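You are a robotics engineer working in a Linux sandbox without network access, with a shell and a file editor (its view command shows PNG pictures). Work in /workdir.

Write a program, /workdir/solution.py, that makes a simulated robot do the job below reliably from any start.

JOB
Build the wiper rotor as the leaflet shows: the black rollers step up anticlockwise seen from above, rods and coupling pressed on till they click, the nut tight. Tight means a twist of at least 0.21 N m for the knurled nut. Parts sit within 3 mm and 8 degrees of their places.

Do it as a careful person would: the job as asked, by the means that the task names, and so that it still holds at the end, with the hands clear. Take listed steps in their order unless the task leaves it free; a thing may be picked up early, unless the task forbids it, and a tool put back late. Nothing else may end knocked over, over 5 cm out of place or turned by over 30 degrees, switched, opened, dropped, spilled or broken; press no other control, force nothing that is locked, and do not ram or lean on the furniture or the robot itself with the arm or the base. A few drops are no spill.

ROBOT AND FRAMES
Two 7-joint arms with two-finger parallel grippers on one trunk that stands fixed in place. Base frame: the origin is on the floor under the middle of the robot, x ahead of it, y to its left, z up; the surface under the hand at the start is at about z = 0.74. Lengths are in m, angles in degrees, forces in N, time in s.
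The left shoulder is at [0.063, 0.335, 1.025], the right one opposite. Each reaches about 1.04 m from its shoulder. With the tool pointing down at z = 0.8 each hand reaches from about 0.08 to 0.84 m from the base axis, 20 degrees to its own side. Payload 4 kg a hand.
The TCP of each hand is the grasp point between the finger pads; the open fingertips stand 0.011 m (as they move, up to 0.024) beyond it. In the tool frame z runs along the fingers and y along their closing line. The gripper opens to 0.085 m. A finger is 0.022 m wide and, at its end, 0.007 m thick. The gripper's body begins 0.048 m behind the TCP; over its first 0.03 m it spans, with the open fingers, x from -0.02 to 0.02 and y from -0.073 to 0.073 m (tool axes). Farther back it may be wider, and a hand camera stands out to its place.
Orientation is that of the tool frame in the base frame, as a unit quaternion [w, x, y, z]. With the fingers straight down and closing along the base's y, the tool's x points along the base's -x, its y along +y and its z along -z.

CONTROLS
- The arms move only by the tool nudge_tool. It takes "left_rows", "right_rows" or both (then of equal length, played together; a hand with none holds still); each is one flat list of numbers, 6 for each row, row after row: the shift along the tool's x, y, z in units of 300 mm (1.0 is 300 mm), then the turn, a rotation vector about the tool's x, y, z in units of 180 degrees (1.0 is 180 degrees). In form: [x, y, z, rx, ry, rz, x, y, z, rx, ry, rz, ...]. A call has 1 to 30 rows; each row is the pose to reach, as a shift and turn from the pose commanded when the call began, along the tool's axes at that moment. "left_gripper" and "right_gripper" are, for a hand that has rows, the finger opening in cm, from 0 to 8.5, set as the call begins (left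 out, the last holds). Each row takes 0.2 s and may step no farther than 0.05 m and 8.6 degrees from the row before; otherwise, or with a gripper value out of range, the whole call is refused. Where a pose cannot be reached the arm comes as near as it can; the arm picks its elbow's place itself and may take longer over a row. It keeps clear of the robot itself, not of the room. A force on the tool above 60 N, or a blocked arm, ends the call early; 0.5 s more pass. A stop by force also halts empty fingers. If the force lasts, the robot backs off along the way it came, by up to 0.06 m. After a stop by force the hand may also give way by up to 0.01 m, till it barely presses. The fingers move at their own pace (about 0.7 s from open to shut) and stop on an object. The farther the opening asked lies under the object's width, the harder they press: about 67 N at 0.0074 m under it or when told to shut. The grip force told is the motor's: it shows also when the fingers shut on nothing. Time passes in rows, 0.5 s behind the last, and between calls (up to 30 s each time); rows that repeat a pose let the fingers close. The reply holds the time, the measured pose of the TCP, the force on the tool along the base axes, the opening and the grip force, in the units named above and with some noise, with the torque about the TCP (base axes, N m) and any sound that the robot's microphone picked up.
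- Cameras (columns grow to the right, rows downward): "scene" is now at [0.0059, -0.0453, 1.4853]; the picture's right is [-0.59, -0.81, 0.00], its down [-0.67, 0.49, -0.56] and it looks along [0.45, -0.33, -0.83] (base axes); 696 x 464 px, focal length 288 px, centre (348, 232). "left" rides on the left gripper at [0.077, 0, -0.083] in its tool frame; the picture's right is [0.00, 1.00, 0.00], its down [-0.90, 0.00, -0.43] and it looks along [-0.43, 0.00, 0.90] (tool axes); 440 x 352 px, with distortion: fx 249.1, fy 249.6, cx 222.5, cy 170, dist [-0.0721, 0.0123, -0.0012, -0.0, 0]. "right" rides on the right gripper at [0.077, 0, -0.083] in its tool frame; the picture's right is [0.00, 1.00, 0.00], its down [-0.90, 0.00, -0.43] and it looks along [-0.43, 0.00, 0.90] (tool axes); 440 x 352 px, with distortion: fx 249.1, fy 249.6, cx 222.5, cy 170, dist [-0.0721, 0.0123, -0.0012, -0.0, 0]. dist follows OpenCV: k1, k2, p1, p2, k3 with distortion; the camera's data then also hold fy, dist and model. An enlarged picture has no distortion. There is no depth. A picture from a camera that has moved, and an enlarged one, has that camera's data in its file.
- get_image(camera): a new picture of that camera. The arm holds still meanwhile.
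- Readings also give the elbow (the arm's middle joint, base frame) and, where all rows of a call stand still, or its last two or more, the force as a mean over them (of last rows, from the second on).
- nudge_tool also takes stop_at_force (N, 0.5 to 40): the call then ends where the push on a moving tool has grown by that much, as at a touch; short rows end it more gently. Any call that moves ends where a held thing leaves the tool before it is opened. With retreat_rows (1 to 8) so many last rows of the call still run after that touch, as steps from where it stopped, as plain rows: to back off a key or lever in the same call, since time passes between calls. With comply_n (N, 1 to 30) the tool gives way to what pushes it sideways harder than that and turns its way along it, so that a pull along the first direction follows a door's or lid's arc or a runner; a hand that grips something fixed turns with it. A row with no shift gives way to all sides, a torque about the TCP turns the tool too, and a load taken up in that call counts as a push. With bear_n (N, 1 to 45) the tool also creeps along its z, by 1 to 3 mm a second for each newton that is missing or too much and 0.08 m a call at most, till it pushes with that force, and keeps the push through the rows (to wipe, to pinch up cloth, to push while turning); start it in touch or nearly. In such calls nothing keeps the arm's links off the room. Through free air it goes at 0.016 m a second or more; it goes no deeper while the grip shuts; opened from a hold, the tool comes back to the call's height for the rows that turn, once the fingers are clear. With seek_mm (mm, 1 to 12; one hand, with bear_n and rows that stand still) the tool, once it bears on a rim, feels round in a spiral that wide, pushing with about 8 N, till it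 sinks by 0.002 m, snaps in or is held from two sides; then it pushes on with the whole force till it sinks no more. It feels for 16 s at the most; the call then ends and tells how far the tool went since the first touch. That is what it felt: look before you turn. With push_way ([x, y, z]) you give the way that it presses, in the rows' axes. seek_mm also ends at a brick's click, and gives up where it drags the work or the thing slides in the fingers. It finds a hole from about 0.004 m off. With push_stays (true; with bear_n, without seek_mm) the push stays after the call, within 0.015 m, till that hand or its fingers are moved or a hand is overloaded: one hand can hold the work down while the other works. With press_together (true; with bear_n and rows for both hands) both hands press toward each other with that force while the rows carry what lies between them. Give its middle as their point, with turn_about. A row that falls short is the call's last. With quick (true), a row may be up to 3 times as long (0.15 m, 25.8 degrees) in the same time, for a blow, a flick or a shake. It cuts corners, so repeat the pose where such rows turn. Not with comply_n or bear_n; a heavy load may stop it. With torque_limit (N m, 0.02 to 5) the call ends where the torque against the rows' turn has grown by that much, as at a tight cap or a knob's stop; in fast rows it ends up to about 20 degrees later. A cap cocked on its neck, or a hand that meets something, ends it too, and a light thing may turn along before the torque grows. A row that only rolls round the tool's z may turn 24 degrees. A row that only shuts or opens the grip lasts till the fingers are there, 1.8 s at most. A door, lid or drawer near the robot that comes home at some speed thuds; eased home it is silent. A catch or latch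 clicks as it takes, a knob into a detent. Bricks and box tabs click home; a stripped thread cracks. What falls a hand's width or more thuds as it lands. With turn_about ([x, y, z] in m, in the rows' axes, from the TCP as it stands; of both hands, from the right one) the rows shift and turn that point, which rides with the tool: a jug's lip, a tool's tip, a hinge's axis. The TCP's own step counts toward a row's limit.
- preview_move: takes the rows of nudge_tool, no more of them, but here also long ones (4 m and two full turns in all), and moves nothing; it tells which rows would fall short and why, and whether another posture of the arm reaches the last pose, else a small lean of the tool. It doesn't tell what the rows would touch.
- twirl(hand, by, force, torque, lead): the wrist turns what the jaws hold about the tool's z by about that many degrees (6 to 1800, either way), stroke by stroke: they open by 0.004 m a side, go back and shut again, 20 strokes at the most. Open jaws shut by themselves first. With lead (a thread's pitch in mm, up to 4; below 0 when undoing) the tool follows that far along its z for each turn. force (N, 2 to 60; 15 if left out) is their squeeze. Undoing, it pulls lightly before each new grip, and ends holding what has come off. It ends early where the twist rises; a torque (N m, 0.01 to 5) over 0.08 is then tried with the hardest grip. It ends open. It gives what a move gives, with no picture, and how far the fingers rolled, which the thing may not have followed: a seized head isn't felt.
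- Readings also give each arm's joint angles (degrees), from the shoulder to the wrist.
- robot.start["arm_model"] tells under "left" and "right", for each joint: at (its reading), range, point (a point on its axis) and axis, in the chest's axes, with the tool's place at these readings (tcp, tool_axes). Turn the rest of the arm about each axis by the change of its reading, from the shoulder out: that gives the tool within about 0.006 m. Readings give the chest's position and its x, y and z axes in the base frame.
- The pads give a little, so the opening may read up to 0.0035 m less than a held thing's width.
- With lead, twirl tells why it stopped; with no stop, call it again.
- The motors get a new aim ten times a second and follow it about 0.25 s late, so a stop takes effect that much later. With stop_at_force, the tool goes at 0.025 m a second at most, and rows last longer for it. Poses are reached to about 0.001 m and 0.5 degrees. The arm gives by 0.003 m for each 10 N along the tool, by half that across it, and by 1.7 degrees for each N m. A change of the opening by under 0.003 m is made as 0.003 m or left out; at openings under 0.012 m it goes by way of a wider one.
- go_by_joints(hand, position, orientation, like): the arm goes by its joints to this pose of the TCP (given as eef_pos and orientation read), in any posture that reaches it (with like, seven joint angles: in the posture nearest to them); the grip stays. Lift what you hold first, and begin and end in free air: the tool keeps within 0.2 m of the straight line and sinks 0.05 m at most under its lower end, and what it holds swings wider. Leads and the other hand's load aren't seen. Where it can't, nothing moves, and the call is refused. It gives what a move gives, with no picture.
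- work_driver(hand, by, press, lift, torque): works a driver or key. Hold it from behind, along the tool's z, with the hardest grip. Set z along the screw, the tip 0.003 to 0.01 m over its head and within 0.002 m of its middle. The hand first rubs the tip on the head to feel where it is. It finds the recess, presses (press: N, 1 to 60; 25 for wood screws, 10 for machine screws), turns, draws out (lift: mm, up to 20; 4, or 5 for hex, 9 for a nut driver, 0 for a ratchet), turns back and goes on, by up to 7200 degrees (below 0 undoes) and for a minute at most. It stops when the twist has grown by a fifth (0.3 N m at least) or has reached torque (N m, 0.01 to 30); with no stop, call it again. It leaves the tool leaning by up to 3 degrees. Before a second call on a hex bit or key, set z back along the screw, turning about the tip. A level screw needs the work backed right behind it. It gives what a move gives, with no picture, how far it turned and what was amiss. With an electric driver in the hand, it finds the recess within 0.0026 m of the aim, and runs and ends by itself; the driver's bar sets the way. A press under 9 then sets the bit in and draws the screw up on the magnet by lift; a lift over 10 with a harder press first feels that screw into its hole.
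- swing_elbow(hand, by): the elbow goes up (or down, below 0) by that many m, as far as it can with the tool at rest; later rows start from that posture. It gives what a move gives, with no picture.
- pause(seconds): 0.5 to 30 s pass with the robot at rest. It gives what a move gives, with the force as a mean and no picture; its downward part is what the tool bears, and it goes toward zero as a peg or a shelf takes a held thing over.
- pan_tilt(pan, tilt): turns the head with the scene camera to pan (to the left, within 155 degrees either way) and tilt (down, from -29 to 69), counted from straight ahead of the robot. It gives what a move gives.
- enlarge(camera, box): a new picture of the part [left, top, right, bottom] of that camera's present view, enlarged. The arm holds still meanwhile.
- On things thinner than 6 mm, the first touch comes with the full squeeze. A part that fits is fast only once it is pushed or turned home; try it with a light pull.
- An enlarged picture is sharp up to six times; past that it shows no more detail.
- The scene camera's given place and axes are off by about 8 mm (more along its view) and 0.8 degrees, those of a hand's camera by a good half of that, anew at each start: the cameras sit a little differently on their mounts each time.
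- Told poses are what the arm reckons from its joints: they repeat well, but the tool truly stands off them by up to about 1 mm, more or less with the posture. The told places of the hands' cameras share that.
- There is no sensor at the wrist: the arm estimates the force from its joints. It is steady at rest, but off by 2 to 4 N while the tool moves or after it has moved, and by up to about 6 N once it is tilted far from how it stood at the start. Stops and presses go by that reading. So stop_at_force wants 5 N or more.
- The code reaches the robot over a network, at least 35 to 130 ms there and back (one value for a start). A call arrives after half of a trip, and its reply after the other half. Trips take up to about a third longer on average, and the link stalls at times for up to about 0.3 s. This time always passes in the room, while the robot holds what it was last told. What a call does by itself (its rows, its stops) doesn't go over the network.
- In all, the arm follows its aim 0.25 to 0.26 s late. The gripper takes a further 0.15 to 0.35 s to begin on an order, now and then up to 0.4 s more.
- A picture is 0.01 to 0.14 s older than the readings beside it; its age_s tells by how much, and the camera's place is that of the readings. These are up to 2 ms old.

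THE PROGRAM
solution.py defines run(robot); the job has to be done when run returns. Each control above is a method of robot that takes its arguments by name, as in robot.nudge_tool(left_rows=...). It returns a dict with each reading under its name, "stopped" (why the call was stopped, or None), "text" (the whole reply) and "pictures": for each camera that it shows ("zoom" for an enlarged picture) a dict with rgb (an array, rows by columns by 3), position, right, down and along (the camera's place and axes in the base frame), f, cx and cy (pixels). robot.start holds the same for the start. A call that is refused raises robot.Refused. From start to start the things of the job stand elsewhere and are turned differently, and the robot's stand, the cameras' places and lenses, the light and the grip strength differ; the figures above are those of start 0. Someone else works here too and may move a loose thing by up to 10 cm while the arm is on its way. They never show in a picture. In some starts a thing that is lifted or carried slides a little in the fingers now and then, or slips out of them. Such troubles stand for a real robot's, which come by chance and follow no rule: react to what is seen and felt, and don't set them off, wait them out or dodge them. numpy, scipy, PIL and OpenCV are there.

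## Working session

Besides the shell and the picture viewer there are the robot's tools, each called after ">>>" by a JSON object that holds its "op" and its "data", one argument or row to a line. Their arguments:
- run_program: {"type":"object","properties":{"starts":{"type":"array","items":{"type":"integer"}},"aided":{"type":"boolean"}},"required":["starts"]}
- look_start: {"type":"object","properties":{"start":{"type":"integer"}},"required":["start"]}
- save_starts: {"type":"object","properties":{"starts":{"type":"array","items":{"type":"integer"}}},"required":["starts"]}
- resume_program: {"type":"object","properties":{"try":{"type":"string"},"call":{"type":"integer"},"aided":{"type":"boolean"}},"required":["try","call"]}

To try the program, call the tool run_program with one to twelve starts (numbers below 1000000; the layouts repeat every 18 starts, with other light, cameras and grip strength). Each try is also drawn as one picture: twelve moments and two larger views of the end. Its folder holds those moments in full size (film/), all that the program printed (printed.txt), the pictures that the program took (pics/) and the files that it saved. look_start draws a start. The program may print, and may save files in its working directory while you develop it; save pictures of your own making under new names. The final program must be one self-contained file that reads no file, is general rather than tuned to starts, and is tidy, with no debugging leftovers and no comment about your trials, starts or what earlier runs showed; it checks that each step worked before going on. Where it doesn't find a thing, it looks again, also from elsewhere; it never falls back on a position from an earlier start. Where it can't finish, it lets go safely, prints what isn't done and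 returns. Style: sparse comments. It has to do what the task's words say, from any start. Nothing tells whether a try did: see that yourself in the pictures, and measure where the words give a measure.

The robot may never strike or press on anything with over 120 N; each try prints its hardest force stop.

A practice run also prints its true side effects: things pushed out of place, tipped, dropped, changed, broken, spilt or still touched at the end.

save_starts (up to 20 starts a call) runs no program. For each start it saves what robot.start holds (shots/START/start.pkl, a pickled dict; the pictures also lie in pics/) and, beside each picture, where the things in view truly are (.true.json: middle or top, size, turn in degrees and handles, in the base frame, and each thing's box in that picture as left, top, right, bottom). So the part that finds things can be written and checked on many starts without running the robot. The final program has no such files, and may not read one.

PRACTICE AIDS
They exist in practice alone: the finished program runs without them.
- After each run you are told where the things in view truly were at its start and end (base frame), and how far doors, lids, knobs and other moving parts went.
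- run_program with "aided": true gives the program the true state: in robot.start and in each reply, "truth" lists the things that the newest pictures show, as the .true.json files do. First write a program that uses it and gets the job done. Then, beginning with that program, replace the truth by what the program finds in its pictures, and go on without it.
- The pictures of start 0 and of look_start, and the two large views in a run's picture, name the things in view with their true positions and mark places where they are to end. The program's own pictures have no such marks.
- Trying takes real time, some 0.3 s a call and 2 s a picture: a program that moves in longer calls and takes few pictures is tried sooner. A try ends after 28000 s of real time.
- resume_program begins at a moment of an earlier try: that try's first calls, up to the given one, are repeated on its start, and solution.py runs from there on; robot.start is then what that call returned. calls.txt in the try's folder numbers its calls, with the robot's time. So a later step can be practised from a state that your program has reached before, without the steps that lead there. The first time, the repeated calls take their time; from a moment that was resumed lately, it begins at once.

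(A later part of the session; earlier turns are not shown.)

```bash
cd /workdir && wc -l src/*.py && ls runs | tail -30
```

```text
  248 src/a_geom.py
  227 src/b_vision.py
  205 src/c_find.py
  176 src/d_hand.py
  138 src/e_plan.py
  788 src/f_job.py
 1782 total
017_start3
017_start4
017_start6
018_start0
018_start1
018_start10
018_start4
018_start7
018_start9
019_start11
019_start12
019_start2
020_start1
020_start13
020_start4
020_start5
020_start7
020_start9
021_start1
021_start11
021_start12
021_start13
021_start16
021_start17
021_start19
021_start20
021_start23
021_start25
021_start31
021_start5
```

```bash
cd /workdir && cat src/f_job.py
```

```text
# ---------------------------------------------------------------- the job

HOVER = 22.0
TIGHT = 0.21
TRIM_SPREAD = vec(3, 3, 5, 0.5, 0.5, 0.5)
SCANS = [[(320, -170), (470, -170), (620, -170)],
         [(600, 30), (450, 30), (300, 30), (300, -330), (450, -330), (600, -330)]]


class Seat:
    """A place on the rotor: where the part's foot ends, and the height at which it first engages."""

    def __init__(self, name, kind, foot, entry):
        self.name, self.kind, self.foot, self.entry = name, kind, foot, entry
        self.rise = entry - foot[2]


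def seats():
    """All the seats, in the leaflet's order; the sockets are counted anticlockwise."""
    rod_top = ROD_FOOT + ROD.height
    out = [Seat(f'guide rod {name}', ROD, s + ROD_FOOT * UP, SOCKET_TOP) for name, s in zip('ABC', SOCKETS)]
    out += [Seat(f'thrust ring on rod {name}', RING, s + SOCKET_TOP * UP, rod_top) for name, s in zip('ABC', SOCKETS)]
    stacks = [SOCKET_TOP + RING.height] * 3
    for layer in range(3):
        for k, (name, s) in enumerate(zip('ABC', SOCKETS)):
            kind = BLACK if k == layer else WHITE
            out.append(Seat(f'{kind.label} in layer {layer + 1} of rod {name}', kind, s + stacks[k] * UP, rod_top))
            stacks[k] += kind.height
    height = SHOULDER
    for kind in (SPIDER, DISH, NUT):
        out.append(Seat(kind.label, kind, height * UP, SHAFT_TOP))
        height += kind.height
    return out + [Seat(COUPLING.label, COUPLING, COUPLING_FOOT * UP, SHAFT_TOP)]


class Strokes:
    """Turns the nut clockwise in strokes; between them the fingers go back open."""

    def __init__(self, job, seat):
        self.job, self.hand, self.seat = job, job.hand, seat
        self.tilt, self.first, self.length = job.plan_strokes(seat)
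        self.foot, self.turned = job.rotor(seat.foot), 0.0

    def pose(self, push=0.0):
        height = max(0.0, RUN_DOWN - self.job.wound) * THREAD_PITCH / 360
        return grasp_pose(NUT, self.foot + (height - push) * UP, self.first - self.turned, self.tilt)

    def follow(self, rows, **options):
        if self.hand.play(rows, onward=True, **options):
            raise Trouble('a stroke on the nut was cut short')

    def release(self):
        for _ in range(2):
            if self.hand.opening < NUT.width + 6:
                self.follow([self.pose()] * 3, grip=NUT.width + 10)

    def take(self):
        self.release()
        self.foot, self.turned = self.job.rotor(self.seat.foot), 0.0
        self.follow(eased(sweep(self.hand.aim, self.pose())))
        self.hand.grip(0)
        if abs(self.hand.opening - NUT.width) > 4:
            self.hand.grip(NUT.width + 10)
            raise Trouble('the fingers did not close on the nut')

    def turn(self, by, push):
        """Turns on, aiming push mm too low so as to bear down; returns the twist that is felt."""
        if not 0 < self.turned <= self.length - by + 0.1:
            self.take()
        rows, count = [], int(np.ceil(by / 8))
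        for _ in range(count):
            self.turned += by / count
            self.job.wound += by / count
            rows.append(self.pose(push))
        self.follow(rows)
        return self.hand.torque[2]


class Job:
    def __init__(self, robot):
        self.robot = robot
        self.hand, self.spare = Hand(robot, 'right'), Hand(robot, 'left')
        self.rotor = self.rack = self.leaflet = None
        self.held = None      # its pose is in the tool's frame
        self.parts, self.fitted = [], []
        self.done = 0
        self.slot = None      # where the last rod stood in the rack
        self.upset = False    # whether anything may have fallen over
        self.missed = []      # tool poses that the arm did not reach
        self.wound = 0.0      # how far the nut has been turned

    # -- what is where

    def built(self, without=None):
        return sum((seat.kind.shape.at(*seat.foot) for seat in self.fitted if seat is not without), DISC + BOSSES + SHAFT)

    def screens(self, without=None):
        out = [(self.built(without), self.rotor)] if self.rotor else []
        out += [(RACK, self.rack)] if self.rack else []
        return out + ([(self.held.kind.shape, self.hand.tool * self.held.pose)] if self.held else [])

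    def cloud(self, without=None):
        out = [np.zeros((0, 3))] + [part.points for part in self.parts if part is not without]
        if self.rotor:
            out.append(self.rotor(self.built().tops()))
        if self.rack:
            out += [self.rack(RACK.tops()), self.rack(LOGGER), self.leaflet(LEAFLET)]
        return np.vstack(out)

    def wall(self):
        return self.rack.p[1] + WALL if self.rack else -480.0

    def boxes(self, opening=0):
        boxes = gripper_boxes(max(opening, self.hand.opening))
        if self.held:
            points = self.held.pose(self.held.kind.hull)
            boxes = np.concatenate([boxes, [(points.min(0), points.max(0))]])
        return boxes

    def left_over(self, kind):
        return kind.count - sum(seat.kind is kind for seat in self.fitted) - bool(self.held and self.held.kind is kind)

    # -- getting about

    def above_shaft(self, tool):
        least = BENCH + SHAFT_TOP + 14 + extent(tool.R, gripper_boxes(self.hand.opening))[2]
        return tool.shifted(UP * max(0.0, least - tool.p[2]))

    def travel(self, goal, grip=None, high=False):
        """Up, over everything and down; if high, the whole way lies above the shaft, wherever the rotor may be now."""
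        hand = self.hand
        room = self.boxes(grip or 0), self.cloud(), self.wall(), self.above_shaft(goal).p[2] if high else 0
        first, *poses = route(hand.tool, goal, *room)
        stopped = None
        if norm(first.p - hand.tool.p) > 3 or abs((grip or hand.opening) - hand.opening) > 3:
            stopped = hand.go(first, 0.8, grip=grip)
        while poses and not stopped:
            last = longest_leg(hand, poses, *room)
            try:
                stopped = hand.jump(poses[last])
            except self.robot.Refused:
                stopped = hand.play(eased([hand.tool] + poses[:last + 1], 0.8))
            del poses[:last + 1]
        if not stopped and (norm(goal.p - hand.tool.p) > 6 or norm(turn_of(goal.R.T @ hand.tool.R)) > 2):
            stopped = hand.go(goal, 0.8)
        if stopped:
            raise Trouble('the move was cut short')
        if norm(hand.tool.p - goal.p) > 8 or norm(turn_of(goal.R.T @ hand.tool.R)) > 8:
            self.missed.append(goal)
            raise Trouble('the hand fell short of its goal')

    def carry(self, goal):
        """Keeps the held part low over the mat until it is near the rotor."""
        away = (self.hand.tool.p - self.rotor.p) * (1, 1, 0)
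        height = 50 + extent(goal.R, self.boxes())[2]
        low = Pose(self.rotor.p + away * min(1, 215 / norm(away)) + height * UP, goal.R)
        cost, short = self.crowding(low, self.boxes(), self.cloud(), 0)
        if cost < np.inf and not short and self.hand.tool.p[2] < low.p[2] + 20:
            self.travel(low)
        self.travel(goal, high=True)

    def lift(self, height):
        self.hand.go(within_reach(self.hand.tool.shifted(height * UP)), 0.5)

    def crowding(self, tool, boxes, cloud, rise, spare=3):
        """The cost of a tool pose that is reached from rise above, and how far short of it the hand has to stop."""
        cost = strain(tool, spare) + strain(tool.shifted(rise * UP), spare)
        if cost == np.inf or tool.p[1] - extent(tool.R, boxes)[1] < self.wall() + spare - 3:
            return np.inf, 0.0
        cost += sum(8 for pose in self.missed if norm(pose.p - tool.p) < 120 and norm(pose.R - tool.R) < 0.6)
        short, roomy = (max(0.0, lowest(tool, boxes, cloud, margin) - tool.p[2]) for margin in (3, 9))
        return cost + short / 25 + min(roomy - short, 25) / 10, short

    def viewpoint(self, target, distance, roll, tilt):
        """A tool pose above the shaft's height from which the camera looks at target, or None."""
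        R = tool_axes(outward(target) + roll, tilt)
        tool = within_reach(self.above_shaft(Pose(target - distance * R @ MOUNT.R[:, 2] - R @ MOUNT.p, R)))
        cost, short = self.crowding(tool, self.boxes(), self.cloud(), 0)
        return tool if cost < 7 and not short else None

    # -- looking round

    def survey(self, spots):
        views = []
        for x, y in spots:
            self.travel(within_reach(Pose((x, y, BENCH + 380), tool_axes(180, -8))), None if self.held else 85)
            views += [self.hand.snap(box) for box in ([0, 0, 250, 200], [190, 0, 440, 200])]
        return views

    def find_rotor(self, views):
        support, pose = max((sight_rotor(view, self.built()) for view in views), key=lambda f: f[0])
        if support > 0.5:
            self.rotor = upright(pose.p, self.rotor.yaw + wrap(pose.yaw - self.rotor.yaw, 120)) if self.rotor else pose
        return support > 0.5

    def find_rack(self, views):
        score, pose = max((sight_rack(view) for view in views), key=lambda f: f[0])
        if score > 0.55:
            self.rack, self.leaflet = pose, sight_leaflet(views, pose)
        return score > 0.55

    def measure_rotor(self, play, turns, least=0.5):
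        """The rotor's pose as seen from where the hand is, or None; play is how far the camera may be off."""
        built, screens = self.built(), self.screens()[1:]
        view = self.hand.look(self.rotor(DISC.tops()), 8 + 3 * play)
        for yaws in turns:
            poses = [self.rotor * upright((0, 0, 0), yaw) for yaw in yaws]
            pose = view.search(built, poses, level_grid(5 + 2 * play, 0.8), 0.8, screens)
            pose = fit([view], built, pose, (3, 3, play, 0, 0, 2), screens=screens)
            if view.support(built, pose, screens) > least and view.support(marks(built), pose, screens) > 0.4:
                return view, pose
        return None

    def see_rotor(self, play=1.0):
        sighting = self.measure_rotor(play, ([0], range(-30, 31, 2)))
        if sighting:
            return sighting
        if not self.find_rotor([self.hand.snap([0, 0, *FRAME])]) and not any(self.find_rotor(self.survey(s)) for s in SCANS):
            raise GiveUp('the rotor cannot be found')
        raise Trouble('the rotor is not where it was')

    def take_stock(self, views):
        """Lists the loose parts that stand on the mat; returns whether all were seen."""
        kinds = [kind for kind in LOOSE if self.left_over(kind)]
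        sightings = [(part, view) for view in views for part in sight_parts(view, kinds) if self.on_mat(part)]
        self.parts = [part for part in self.parts if part.kind is ROD and not part.rest]
        for part in sorted(distinct(sightings, self.screens()), key=lambda p: -p.merit):
            if self.upset or self.missing(part.kind, 0) > 0:
                self.parts.append(part)
        return not any(self.missing(kind) > 0 for kind in kinds)

    def on_mat(self, part):
        return self.leaflet.local(part.middle)[:2].min() < 0

    def missing(self, kind, merit=0.57):
        return self.left_over(kind) - sum(part.kind is kind and part.merit > merit for part in self.parts)

    def look_round(self):
        """Finds the rotor and the loose parts anew; what may have fallen is looked at closely."""
        known, views = [part for part in self.parts if not part.rest], []
        for spots in SCANS:
            views += self.survey(spots)
            self.find_rotor(views)
            if self.take_stock(views) and not self.upset:
                return
        seen, self.parts = self.parts, []
        for part in seen:
            stayed = any(old.kind is part.kind and norm(old.middle - part.middle) < 8 for old in known)
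            if part.merit > 0.57 and (stayed or not self.upset) or part.kind is SPIDER:
                self.parts.append(part)
        if self.missing(ROD) > 0 and self.sighted(ROD, upright(self.slot), self.screens()):
            self.enter(Part(ROD, upright(self.slot)))
        for kind in [ROD] + LOOSE:
            if self.missing(kind) > 0 and kind.body:
                self.search(kind, views, [part for part in seen if part.kind is kind and part not in self.parts])

    def enter(self, part):
        if part and all(norm(part.middle - other.middle) > 12 for other in self.parts):
            self.parts.append(part)

    def search(self, kind, views, standing):
        """Examines whatever looks like a missing part of this kind, the likeliest first."""
        def promise(part):
            at = self.rack.local(part.middle)
            return part.merit - 0.4 * ((at < WORK_AREA[0]) | (at > WORK_AREA[1])).any()

        screens = self.screens() + [part.screen for part in self.parts]
        fallen = distinct([(p, view) for view in views for p in sight_fallen(view, kind, screens) if self.on_mat(p)], screens)
        tried = []
        for guess in sorted(fallen + standing, key=promise, reverse=True):
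            if self.missing(kind) > 0 and len(tried) < 6 and all(norm(guess.middle - p) > 15 for p in tried):
                part = self.examine(guess)
                tried.append((part or guess).middle)
                self.enter(part)
        for part in standing:
            if self.missing(kind, 0) > 0 and not (kind.keyed and self.upset):
                self.enter(part)

    def examine(self, part):
        """The part as it rests, from close looks from several sides; None if it isn't there."""
        screens, views, rolls = self.screens() + [p.screen for p in self.parts if p is not part], [], []
        for roll in (0, -70, 70, -35, 35, -110, 110, -145, 145):
            places = [self.viewpoint(part.middle, 250, roll, tilt) for tilt in (10, -5, -25)]
            places = [place for place in places if place and not screened(screens, part.middle[None], place(MOUNT.p))[0]]
            if places and len(views) < 3 and all(abs(roll - other) > 60 for other in rolls):
                self.travel(places[0], high=True)
                views.append(self.hand.look(part.points, 25))
                rolls.append(roll)
        found = identify(views, part, screens) if views else None
        return found and Part(part.kind, found.pose)

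    def sighted(self, kind, pose, screens, rise=0):
        """Whether such a part stands at pose, or up to rise higher; it is looked for from several sides if need be."""
        shape = kind.shape if kind in (ROD, COUPLING) else Shape(kind.shape.rims[:2], cores=kind.shape.walls + kind.shape.cores)
        tops = pose(circle(0, 0, kind.height + rise + 1, kind.width / 2, 12)[0])
        places = [self.hand.tool] * (norm((self.hand.tool.p - pose.p)[:2]) < 70)
        places += [self.viewpoint(tops.mean(0), 230, roll, -5) for roll in (0, -50, -100, 50, 100, -140)]
        for place in [p for p in places if p and screened(screens, tops, p(MOUNT.p)).mean() < 0.45][:3]:
            if place is not self.hand.tool:
                self.travel(place, high=True)
            view = self.hand.look(tops, 16 + rise)
< truncated lines 303-459 >
... held at grip back in the rack, or None."""
        tools, cloud = [upright(self.slot, yaw) * grip.inverse() for yaw in YAWS], self.cloud()
        costs = [self.crowding(tool, open_boxes(ROD), cloud, 55) for tool in tools]
        costs = [np.inf if short or grip.lean < 137 else cost for cost, short in costs]
        return tools[np.argmin(costs)] if min(costs) < np.inf else None

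    # -- picking

    def fetch(self, seat):
        """Picks up a part for the seat; one that has fallen over is stood up first."""
        looked = False
        for _ in range(8):
            parts = sorted((p for p in self.parts if p.kind is seat.kind), key=lambda p: norm(p.pose.p - self.rotor.p))
            best = (np.inf,)
            for part in parts:
                if not part.rest and best[0] > 6:
                    best = min(best, (*self.choose_grasp(part, seat), part), key=lambda option: option[0])
            if best[0] < np.inf:
                return self.pick(best[3], *best[1:3])
            if not any(self.turn_over(part, seat) for part in parts if part.rest):
                if looked:
                    break
                self.look_round()
                looked = True
            if self.held:
                return
        raise Trouble(f'no {seat.kind.label} is to be had')

    def turn_over(self, fallen, seat):
        """Turns a fallen part a quarter towards standing; a rod stays in the hand. Returns whether that got anywhere."""
        part = self.examine(fallen)
        self.parts.remove(fallen)
        if not part:
            return False
        self.parts.append(part)
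        if not part.rest:
            return True
        cost, tool, pose = self.choose_turn(part, seat)
        if cost == np.inf:
            return False
        part.pose = pose
        self.travel(tool.shifted(UP * (part.kind.width + 20)), grip=part.kind.width + GAP)
        self.take(part, tool)
        if part.kind is not ROD or cost > 50:
            self.put_down((part.rest - 90, part.rest) if cost < 50 else (part.rest,))
        return True

    def pick(self, part, yaw, tilt):
        hand, kind, shape = self.hand, part.kind, part.kind.shape
        depth = kind.height - kind.pinch
        self.travel(grasp_pose(kind, part.pose.p, yaw, tilt).shifted(UP * (depth + 25)), grip=kind.width + GAP)
        screens, tops = self.screens(), part.pose(shape.tops())
        view = hand.look(np.vstack([tops, tops - min(60, kind.height) * UP]), 16)
        pose = upright(part.pose.p, part.pose.yaw if kind is SPIDER else yaw)
        pose = fit([view], shape, view.search(shape, [pose], level_grid(10, 0.7), 0.7, screens), (2, 2, 0.7, 0, 0, 4), screens=screens)
        if view.support(shape, pose, screens) < (0.58 if has_colour(view, kind, pose) else 0.8):
            self.parts.remove(part)
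            self.look_round()
            raise Trouble(f'the {kind.label} is not where it was')
        part.pose = pose
        if kind is ROD:
            self.slot = pose.p
        tool = grasp_pose(kind, pose.p, yaw, tilt)
        hand.go(tool.shifted(UP * (depth + 5)))
        self.take(part, tool)

    def take(self, part, tool):
        """Comes down to the tool pose, closes on the part and lifts it."""
        hand, kind = self.hand, part.kind
        hand.go(tool, stop_at_force=9)
        if hand.tool.p[2] < tool.p[2] + 2.5:
            hand.grip(0)
        if not kind.width - 4.5 < hand.opening < kind.width + 2.5:
            hand.grip(kind.width + GAP)
            self.lift(50)
            self.parts.remove(part)
            self.parts += [part] * (kind is ROD and not part.rest)
            self.upset = True
            self.look_round()
            raise Trouble(f'the fingers did not get hold of the {kind.label}')
        self.parts.remove(part)
        hand.heard, grip = '', hand.tool.inverse() * part.pose
        self.held = Part(kind, grip.shifted((0, -grip.p[1], 0)), merit=part.rest == 0)
        self.lift(45 if kind is ROD else 25)
        self.confirm_hold()

    def put_down(self, rests=(0, 90, 180)):
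        """Leaves the held part on a free spot, in the first of the rests that the grip allows."""
        hand, kind = self.hand, self.held.kind
        for rest in rests:
            racked = kind is ROD and rest == 0
            tool = self.choose_slot(self.held.pose) if racked else self.choose_landing(rest)
            if tool:
                break
        else:
            raise GiveUp(f'there is no place for the {kind.label}')
        self.travel(tool.shifted(UP * (25 + RACK_TOP * racked)))
        hand.go(tool, stop_at_force=6)
        if racked and hand.tool.p[2] > tool.p[2] + 15:
            hand.bear(8, seek_mm=4)
        self.confirm_hold()
        left = Part(kind, hand.tool * self.held.pose)
        yaw = bearing(left.pose.R[:, 2]) if rest else left.pose.yaw
        hand.let_go(kind.width + GAP)
        self.held, self.upset = None, True
        self.parts.append(Part(kind, kind.at_rest(vec(*left.middle[:2], BENCH), yaw, rest)))
        self.lift(50)

    def holding(self):
        return self.hand.opening > self.held.kind.width - 5

    def confirm_hold(self):
        if not self.holding():
            raise Trouble(f'the {self.held.kind.label} has left the fingers')

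    def see_held(self, widely=False):
        """Measures how the part sits in the fingers; returns how well the picture bears that out."""
        kind, shape = self.held.kind, self.held.kind.shape
        view = self.hand.look((self.hand.tool * self.held.pose)(kind.hull), 22 if widely else 12)
        last = view.tool * self.held.pose
        spread = (2, 2, 2, 3, 3, 4) if kind is SPIDER else (2, 0.5, 2, 0.5, 3, 0)
        pose = fit([view], shape, last, spread)
        if widely:
            pivot, needed = view.tool((0, 0, 12)), view.support(shape, pose) + 0.05
            turned = [Pose(pivot, turn(a * view.tool.R[:, 1])) * last.shifted(-pivot) for a in np.arange(-24, 25, 1.5)]
            for across in (0, -4, 4):
                shifts = grid(last.R[:, 2], view.tool.R[:, 1], 24, 1, 0.5) + across * view.tool.R[:, 0]
                other = fit([view], shape, view.search(shape, turned, shifts, 0.7), spread)
                if view.support(shape, other) > needed:
                    pose, needed = other, view.support(shape, other) + 0.05
        support = view.support(shape, pose)
        if support > (0.45 if widely else 0.72):
            self.held.pose = view.tool.inverse() * pose
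        return support

    def inspect(self):
        """Measures the held part beside the rotor, with the mat behind it."""
        tool = self.hand.tool
        asides = [within_reach(tool.shifted(120 * heading(bearing(tool.R[:, 1]) + a))) for a in (0, 180, -40, 220)]
        for aside in sorted(asides, key=lambda t: round(self.crowding(t, self.boxes(), self.cloud(), 0)[0] / 3, 0))[:2]:
            self.travel(aside, high=True)
            if self.see_held(widely=True) > 0.45:
                return
        raise Trouble(f'the {self.held.kind.label} cannot be made out in the fingers')

    # -- fitting

    def gap(self, seat):
        """How far the held part's foot is above its seat."""
        return self.rotor.local(self.hand.tool(self.held.pose.p))[2] - seat.foot[2]

    def line_up(self, seat):
        """Brings the held part to just above where it engages; returns its yaw on the rotor and how far it will slide."""
        inspected = False
        for _ in range(5):
            cost, yaw, short = self.placing(self.held.pose, seat, self.cloud(), spare=0)
            if cost == np.inf:
                self.put_down()
                raise Trouble(f'the {seat.kind.label} cannot be fitted with this grip')
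            planned = self.seated(seat, yaw, self.held.pose, seat.rise + HOVER)
            self.carry(within_reach(self.above_shaft(planned)))
            self.rotor = self.see_rotor()[1]
            if not inspected and (self.held.merit < 1 or self.see_held() <= 0.72):
                self.inspect()
                inspected = True
                continue
            change = planned.inverse() * self.seated(seat, yaw, self.held.pose, seat.rise + HOVER)
            if norm(change.p) < 5 and norm(turn_of(change.R)) < 3:
                goal = self.seated(seat, yaw, self.held.pose, seat.rise + 4)
                self.hand.play(eased([self.hand.tool, goal.shifted(12 * UP), goal], 0.5))
                self.confirm_hold()
                return yaw, short
        raise Trouble(f'the {seat.kind.label} keeps shifting in the fingers')

    def insert(self, seat):
        """Lowers the held part onto the rotor; rods and coupling are pressed till they click."""
        hand, kind = self.hand, seat.kind
        yaw, short = self.line_up(seat)
        self.held.merit = 0
        goal = self.seated(seat, yaw, self.held.pose, short or -4)
        engaged = max(short + 3, {ROD: 8, SPIDER: 7, NUT: 14, COUPLING: 11}.get(kind, seat.rise - 12))
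        for _ in range(2):
            if self.gap(seat) > engaged:
                hand.go(goal, stop_at_force=7)
        if self.gap(seat) > engaged:
            hand.bear(8, seek_mm=4)
        self.confirm_hold()
        if self.gap(seat) > engaged or kind is ROD and not self.press_home():
            hand.bear(2, rows=6)
            self.lift(seat.rise + HOVER + 10 - self.gap(seat))
            raise Trouble(f'the {kind.label} did not go home')
        hand.let_go(kind.width + 10)
        self.held = None
        self.fitted.append(seat)

    def press_home(self):
        """Presses harder and harder; returns whether it clicked."""
        for force in (14, 21, 28, 36, 45):
            if not self.clicked():
                self.hand.bear(force)
        return self.clicked()

    def clicked(self):
        return 'snap' in self.hand.heard or 'click' in self.hand.heard

    def press_top(self, seat):
        """Presses on the part's top with the shut fingertips, which cannot slip as the pads may."""
        hand, kind = self.hand, seat.kind
        self.withdraw()
        hand.grip(0)
        corner = vec(11 * np.clip(-10 * hand.tool.R[2, 0], -1, 1) * (kind is COUPLING), 0, tip_reach(0))
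        touch = Pose(self.rotor(seat.foot + kind.height * UP) - hand.tool.R @ corner, hand.tool.R)
        hand.go(touch.shifted(20 * UP))
        hand.go(touch, stop_at_force=7)
        clicked = self.press_home()
        hand.bear(2, rows=6)
        self.lift(30)
        hand.grip(kind.width + 20)
        if not clicked:
            raise Trouble(f'the {kind.label} did not click')

    def rotor_spin(self):
        """How far the rotor has been turned clockwise since it was last measured."""
        before, sighting = self.rotor, self.measure_rotor(1.0, [range(-30, 5, 2)], 0.62)
        if sighting:
            self.rotor = sighting[1]
        return wrap(before.yaw - self.rotor.yaw)

    def tighten(self, seat):
        """Turns the nut till it takes the rotor, pressed onto the mat, along or the pads slip on it."""
        self.withdraw()
        strokes = Strokes(self, seat)
        self.travel(strokes.pose(-35), grip=NUT.width + 10)
        self.rotor, self.hand.aim = self.see_rotor()[1], self.hand.tool
        idle, twists, dragging, twist = [], [], [], 0.0
        while self.wound + strokes.length < RUN_DOWN - 250:
            idle.append(strokes.turn(strokes.length, 2))
            if self.rotor_spin() > 20:
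                break
        while twist < 1.2 * TIGHT and self.wound < RUN_DOWN + 1500 and len(dragging) < 8:
            twists.append(strokes.turn(10, min(6 + 1.5 * len(dragging), 12)) - np.median(idle or [0]))
            if self.rotor_spin() > 3:
                dragging.append(twists[-1])
            twist = max(np.mean(dragging[-3:]) if len(dragging) > 1 else 0, np.mean(twists[-6:]) if len(twists) > 5 else 0)
        strokes.release()
        strokes.follow(eased([self.hand.aim, strokes.pose(-12)]))
        if twist < TIGHT:
            raise GiveUp('the nut does not come tight')
        print(f'The nut took a twist of about {twist:.2f} N m.')

    def withdraw(self):
        fingers = gripper_boxes(self.hand.opening)[7:11]
        fingers[:, 0, 1] = fingers[:, 0, 1].min()
        self.lift(max(25.0, lowest(self.hand.tool, fingers, self.cloud(), 8) - self.hand.tool.p[2]))

    def check(self, seat):
        if self.sighted(seat.kind, self.rotor * upright(seat.foot), self.screens(without=seat)):
            return
        self.fitted.remove(seat)
        self.upset = True
        self.look_round()
        if self.missing(seat.kind) <= 0:
            raise Trouble(f'the {seat.kind.label} is not on its seat')
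        print(f'{seat.name}: it went on, but cannot be made out')
        self.fitted.append(seat)

    def trace_loss(self, seat):
        """Finds a part that has slipped out; over its seat it may have slid into place."""
        kind, pose = seat.kind, self.rotor * upright(seat.foot)
        over = norm((self.hand.tool(self.held.pose.p) - pose.p)[:2]) < 40
        self.held, self.upset = None, True
        self.hand.grip(kind.width + 10)
        if over:
            self.fitted.append(seat)
            self.withdraw()
            if self.sighted(kind, pose, self.screens(without=seat), {ROD: 6, NUT: 14, COUPLING: 6}.get(kind, 0)):
                return
            self.fitted.remove(seat)
        self.look_round()

    def fit_part(self, seat):
        if self.held and not self.holding():
            self.trace_loss(seat)
        if seat not in self.fitted:
            if not self.held:
                self.fetch(seat)
            self.insert(seat)
        if seat.kind is NUT:
            self.tighten(seat)
        if seat.kind in (ROD, COUPLING) and not self.clicked():
            self.press_top(seat)
        self.withdraw()
        self.check(seat)

    # -- the whole job

    def insist(self, name, step, *arguments):
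        for _ in range(10):
            try:
                return step(*arguments)
            except (Trouble, self.robot.Refused) as trouble:
                print(f'{name}: {trouble}')
        raise GiveUp(f'{name} keeps failing')

    def stand_back(self):
        """Puts down whatever is held and takes the hand out of the way."""
        if self.held and self.holding():
            self.put_down()
        self.held = None
        self.withdraw()
        self.travel(within_reach(self.above_shaft(self.hand.tool).shifted(60 * UP)), grip=85)

    def build(self):
        self.prepare()
        for seat in seats():
            self.insist(seat.name, self.fit_part, seat)
            self.done += 1


def run(robot):
    job = Job(robot)
    try:
        job.build()
        print('The rotor is built.')
    except (GiveUp, Trouble, robot.Refused) as reason:
        print(f'Stopped: {reason}. Not done:', ', '.join(seat.name for seat in seats()[job.done:]))
    try:
        job.stand_back()
    except (GiveUp, Trouble, robot.Refused) as reason:
        print(f'The hand stays where it is: {reason}.')
```

```bash
cd /workdir && sed -n 300,462p src/f_job.py
```

```text
            if place is not self.hand.tool:
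                self.travel(place, high=True)
            view = self.hand.look(tops, 16 + rise)
            near = view.search(shape, [pose], np.arange(rise + 1)[:, None] * UP, 1, screens)
            found = fit([view], shape, near, (0.7, 0.7, 3, 0, 0, 0), screens=screens)
            if view.support(shape, found, screens) > 0.55 and abs(found.p[2] - near.p[2]) < 6 and has_colour(view, kind, found):
                return True
        return False

    def calibrate(self):
        """Finds how the camera sits on its mount from pictures of the rotor's disc."""
        sightings = []
        for roll, tilt in ((-100, -20), (-50, 8), (0, -28), (50, 8), (100, -20), (20, -10), (-30, -15), (-70, 0), (-130, 0)):
            goal = self.viewpoint(self.rotor.p + 12 * UP, 320, roll, tilt)
            if goal and len(sightings) < 5:
                self.travel(goal, high=True)
                sightings.append(self.see_rotor(6))
        if len(sightings) < 2:
            raise GiveUp('the rotor is out of reach')
        views, poses = zip(*sightings)

        def misfit(x):
            gaps = [view.told.varied(x[:6])(view.eye.local(pose.p)) - x[6:] for view, pose in zip(views, poses)]
            return np.r_[2 * np.ravel(gaps), x[:6] / TRIM_SPREAD, x[8] - BENCH]

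        x = least_squares(misfit, np.r_[np.zeros(6), self.rotor.p]).x
        rotor, trim = fit(views, self.built(), upright(x[6:], poses[0].yaw), (5, 5, 1, 0, 0, 3),
                          trim=x[:6], trim_spread=TRIM_SPREAD)
        if min(view.support(self.built(), rotor) for view in views) < 0.6:
            self.rotor = poses[-1]
            raise Trouble('the pictures of the rotor do not agree')
        self.rotor, self.hand.trim = rotor, trim

    def prepare(self):
        self.spare.go(Pose((400, 400, BENCH + 380), tool_axes(30)))
        home = Pose((430, -170, BENCH + 380), tool_axes(190, -8))
        try:
            self.hand.jump(home)
        except self.robot.Refused:
            self.travel(home, high=True)
        views = []
        for spots in SCANS:
            views += self.survey(spots)
            if self.find_rotor(views) and self.find_rack(views):
                break
        else:
            raise GiveUp('the rotor or the rod rack cannot be found')
        self.parts = [Part(ROD, upright(self.rack(slot))) for slot in RACK_SLOTS]
        first = self.rotor
        self.insist('calibrating the camera', self.calibrate)
        for view in views:
            view.eye = view.told.varied(self.hand.trim)
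        self.find_rack(views)
        self.parts = [Part(ROD, upright(self.rack(slot))) for slot in RACK_SLOTS]
        self.slot = self.parts[0].pose.p
        if norm(self.rotor.p - first.p) > 20 or not self.take_stock(views):
            self.look_round()

    # -- choosing grips

    def seated(self, seat, yaw, grip, rise=0.0):
        return self.rotor * upright(seat.foot + rise * UP, yaw) * grip.inverse()

    def placing(self, grip, seat, cloud, spare=3):
        """For a part held at grip: the cost of the best way onto its seat, its yaw there and how far it slides."""
        kind = seat.kind
        boxes, built = gripper_boxes(kind.width + 10), self.built()
        rise = seat.rise + HOVER
        heights = (seat.rise + 2, rise + kind.height / 2, rise + kind.height, kind.height + 2)
        watched = np.vstack([circle(*(seat.foot + z * UP), 9, 4)[0] for z in heights])
        options = [(np.inf, 0, 0.0)]
        for yaw in range(0, 360, 120 if kind is SPIDER else 10 if spare else 5):
            tool = self.seated(seat, yaw, grip)
            cost, short = self.crowding(tool, boxes, cloud, rise, spare)
            if cost < np.inf and tool.lean > 137 and short <= kind.slide * (1 if spare else 1.1):
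                eye = self.rotor.local(tool(MOUNT.p)) + rise * UP
                cost += 10 * built.hides(watched, eye).mean()
                if kind is ROD:
                    cost += 0.6 * (1 - np.cos(np.radians(bearing(eye - seat.foot) - bearing(seat.foot))))
                options.append((cost, yaw, short))
        return min(options)

    def plan_strokes(self, seat):
        """The tilt, first yaw and length of the strokes that turn the nut."""
        foot, boxes, cloud = self.rotor(seat.foot), gripper_boxes(NUT.width + 10), self.cloud()
        yaws, options = outward(foot) + np.arange(150, -151, -10), [(np.inf, 0, 0, 0)]
        for tilt in TILTS[:9]:
            costs = [self.crowding(grasp_pose(NUT, foot, yaw, tilt), boxes, cloud, 35) for yaw in yaws]
            costs = [np.inf if short else cost for cost, short in costs]
            options += [(max(costs[i:i + n + 1]) + abs(tilt) / 6 + 36 / n, tilt, yaws[i], 10 * n)
                        for n in (4, 6, 8, 10, 12) for i in range(len(yaws) - n)]
        if min(options)[0] == np.inf:
            raise GiveUp('there is no room to turn the nut')
        return min(options)[1:]

    def choose_grasp(self, part, seat, finely=False):
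        """The cost, yaw and tilt of the grip that best suits both the part's place and its seat."""
        kind, cloud, built = part.kind, self.cloud(without=part), self.built()
        boxes, top = open_boxes(kind), self.rotor.local(part.pose.p + kind.height * UP)[None]
        best = (np.inf, 0, 0)
        for tilt in sorted(range(-39, 37, 3), key=abs) if finely else TILTS:
            onward = None
            for yaw in range(0, 360, 4 if finely else 10) if abs(tilt) / 12 < best[0] else ():
                tool = grasp_pose(kind, part.pose.p, yaw, tilt)
                cost, short = self.crowding(tool, boxes, cloud, 55)
                cost += abs(tilt) / 12 + 0.1 * (tilt > 0)
                if short > 0 or cost >= best[0]:
                    continue
                cost += 3 * built.hides(top, self.rotor.local(tool(MOUNT.p) + 45 * UP))[0]
                if onward is None or kind is SPIDER:
                    onward = self.placing(tool.inverse() * part.pose, seat, cloud)[0]
                best = min(best, (cost + onward, yaw, tilt))
        return best if finely or best[0] < np.inf else self.choose_grasp(part, seat, True)

    def choose_turn(self, part, seat):
        """For a fallen part, the grip that lets it be turned a quarter; failing that, one to lay it elsewhere."""
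        kind, cloud, options = part.kind, self.cloud(without=part), [(np.inf, None, None)]
        for way in [part] if kind.keyed else [part, part.reversed()]:
            for yaw in bearing(way.pose.R[:, 2]) + vec(0, 180) if part.rest == 90 else range(0, 360, 20):
                for tilt in LEANS:
                    tool = fallen_grasp(way, yaw, tilt)
                    cost, short = self.crowding(tool, open_boxes(kind), cloud, 55)
                    if cost == np.inf or short:
                        continue
                    grip = tool.inverse() * way.pose
                    if kind is ROD:
                        onward = np.inf
                        if tilt < -45 and grip.R[0, 2] < 0:
                            onward = min(self.placing(grip, seat, cloud)[0], 10 if self.choose_slot(grip) else np.inf)
                    else:
                        onward = min([c for c, _ in landings(kind, grip, part.rest - 90)], default=np.inf)
                    options.append((cost + abs(tilt) / 15 + min(onward, 50), tool, way.pose))
        return min(options, key=lambda option: option[0])

    def choose_landing(self, rest):
        """The tool pose that leaves the held part on a free spot in that rest, handy for the next grip; or None."""
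        kind, grip, cloud = self.held.kind, self.held.pose, self.cloud()
        boxes, spots = open_boxes(kind), self.rack(SPOTS)
        room = distance(spots, cloud) - kind.width / 2
        costs = np.linalg.norm(spots - self.hand.tool.p, axis=1) / 200 + np.maximum(0, 60 - room) / 20
        best = (np.inf, None)
        for first, landing in landings(kind, grip, rest)[:3]:
            for i in np.argsort(costs):
                for yaw in range(0, 360, 20) if room[i] > 20 and first + costs[i] < best[0] else ():
                    tool = upright(spots[i], yaw) * landing
                    part = Part(kind, tool * grip)
                    cost, short = self.crowding(tool, boxes, cloud, 55)
                    cost += first + costs[i]
                    if short or cost >= best[0] or distance(part.points, cloud).min() < 20:
                        continue
                    if rest:
                        way = bearing(part.pose.R[:, 2])
                        grips = [(way, -55)] + [(way + 180, 30)] * (kind is not ROD)
                        onward = [self.crowding(fallen_grasp(part, *g), boxes, cloud, 55) for g in grips]
                        cost += min([c for c, short in onward if not short], default=20)
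                    best = min(best, (cost, tool), key=lambda option: option[0])
        return best[1]

    def choose_slot(self, grip):
        """The tool pose that stands a rod held at grip back in the rack, or None."""
        tools, cloud = [upright(self.slot, yaw) * grip.inverse() for yaw in YAWS], self.cloud()
        costs = [self.crowding(tool, open_boxes(ROD), cloud, 55) for tool in tools]
        costs = [np.inf if short or grip.lean < 137 else cost for cost, short in costs]
```

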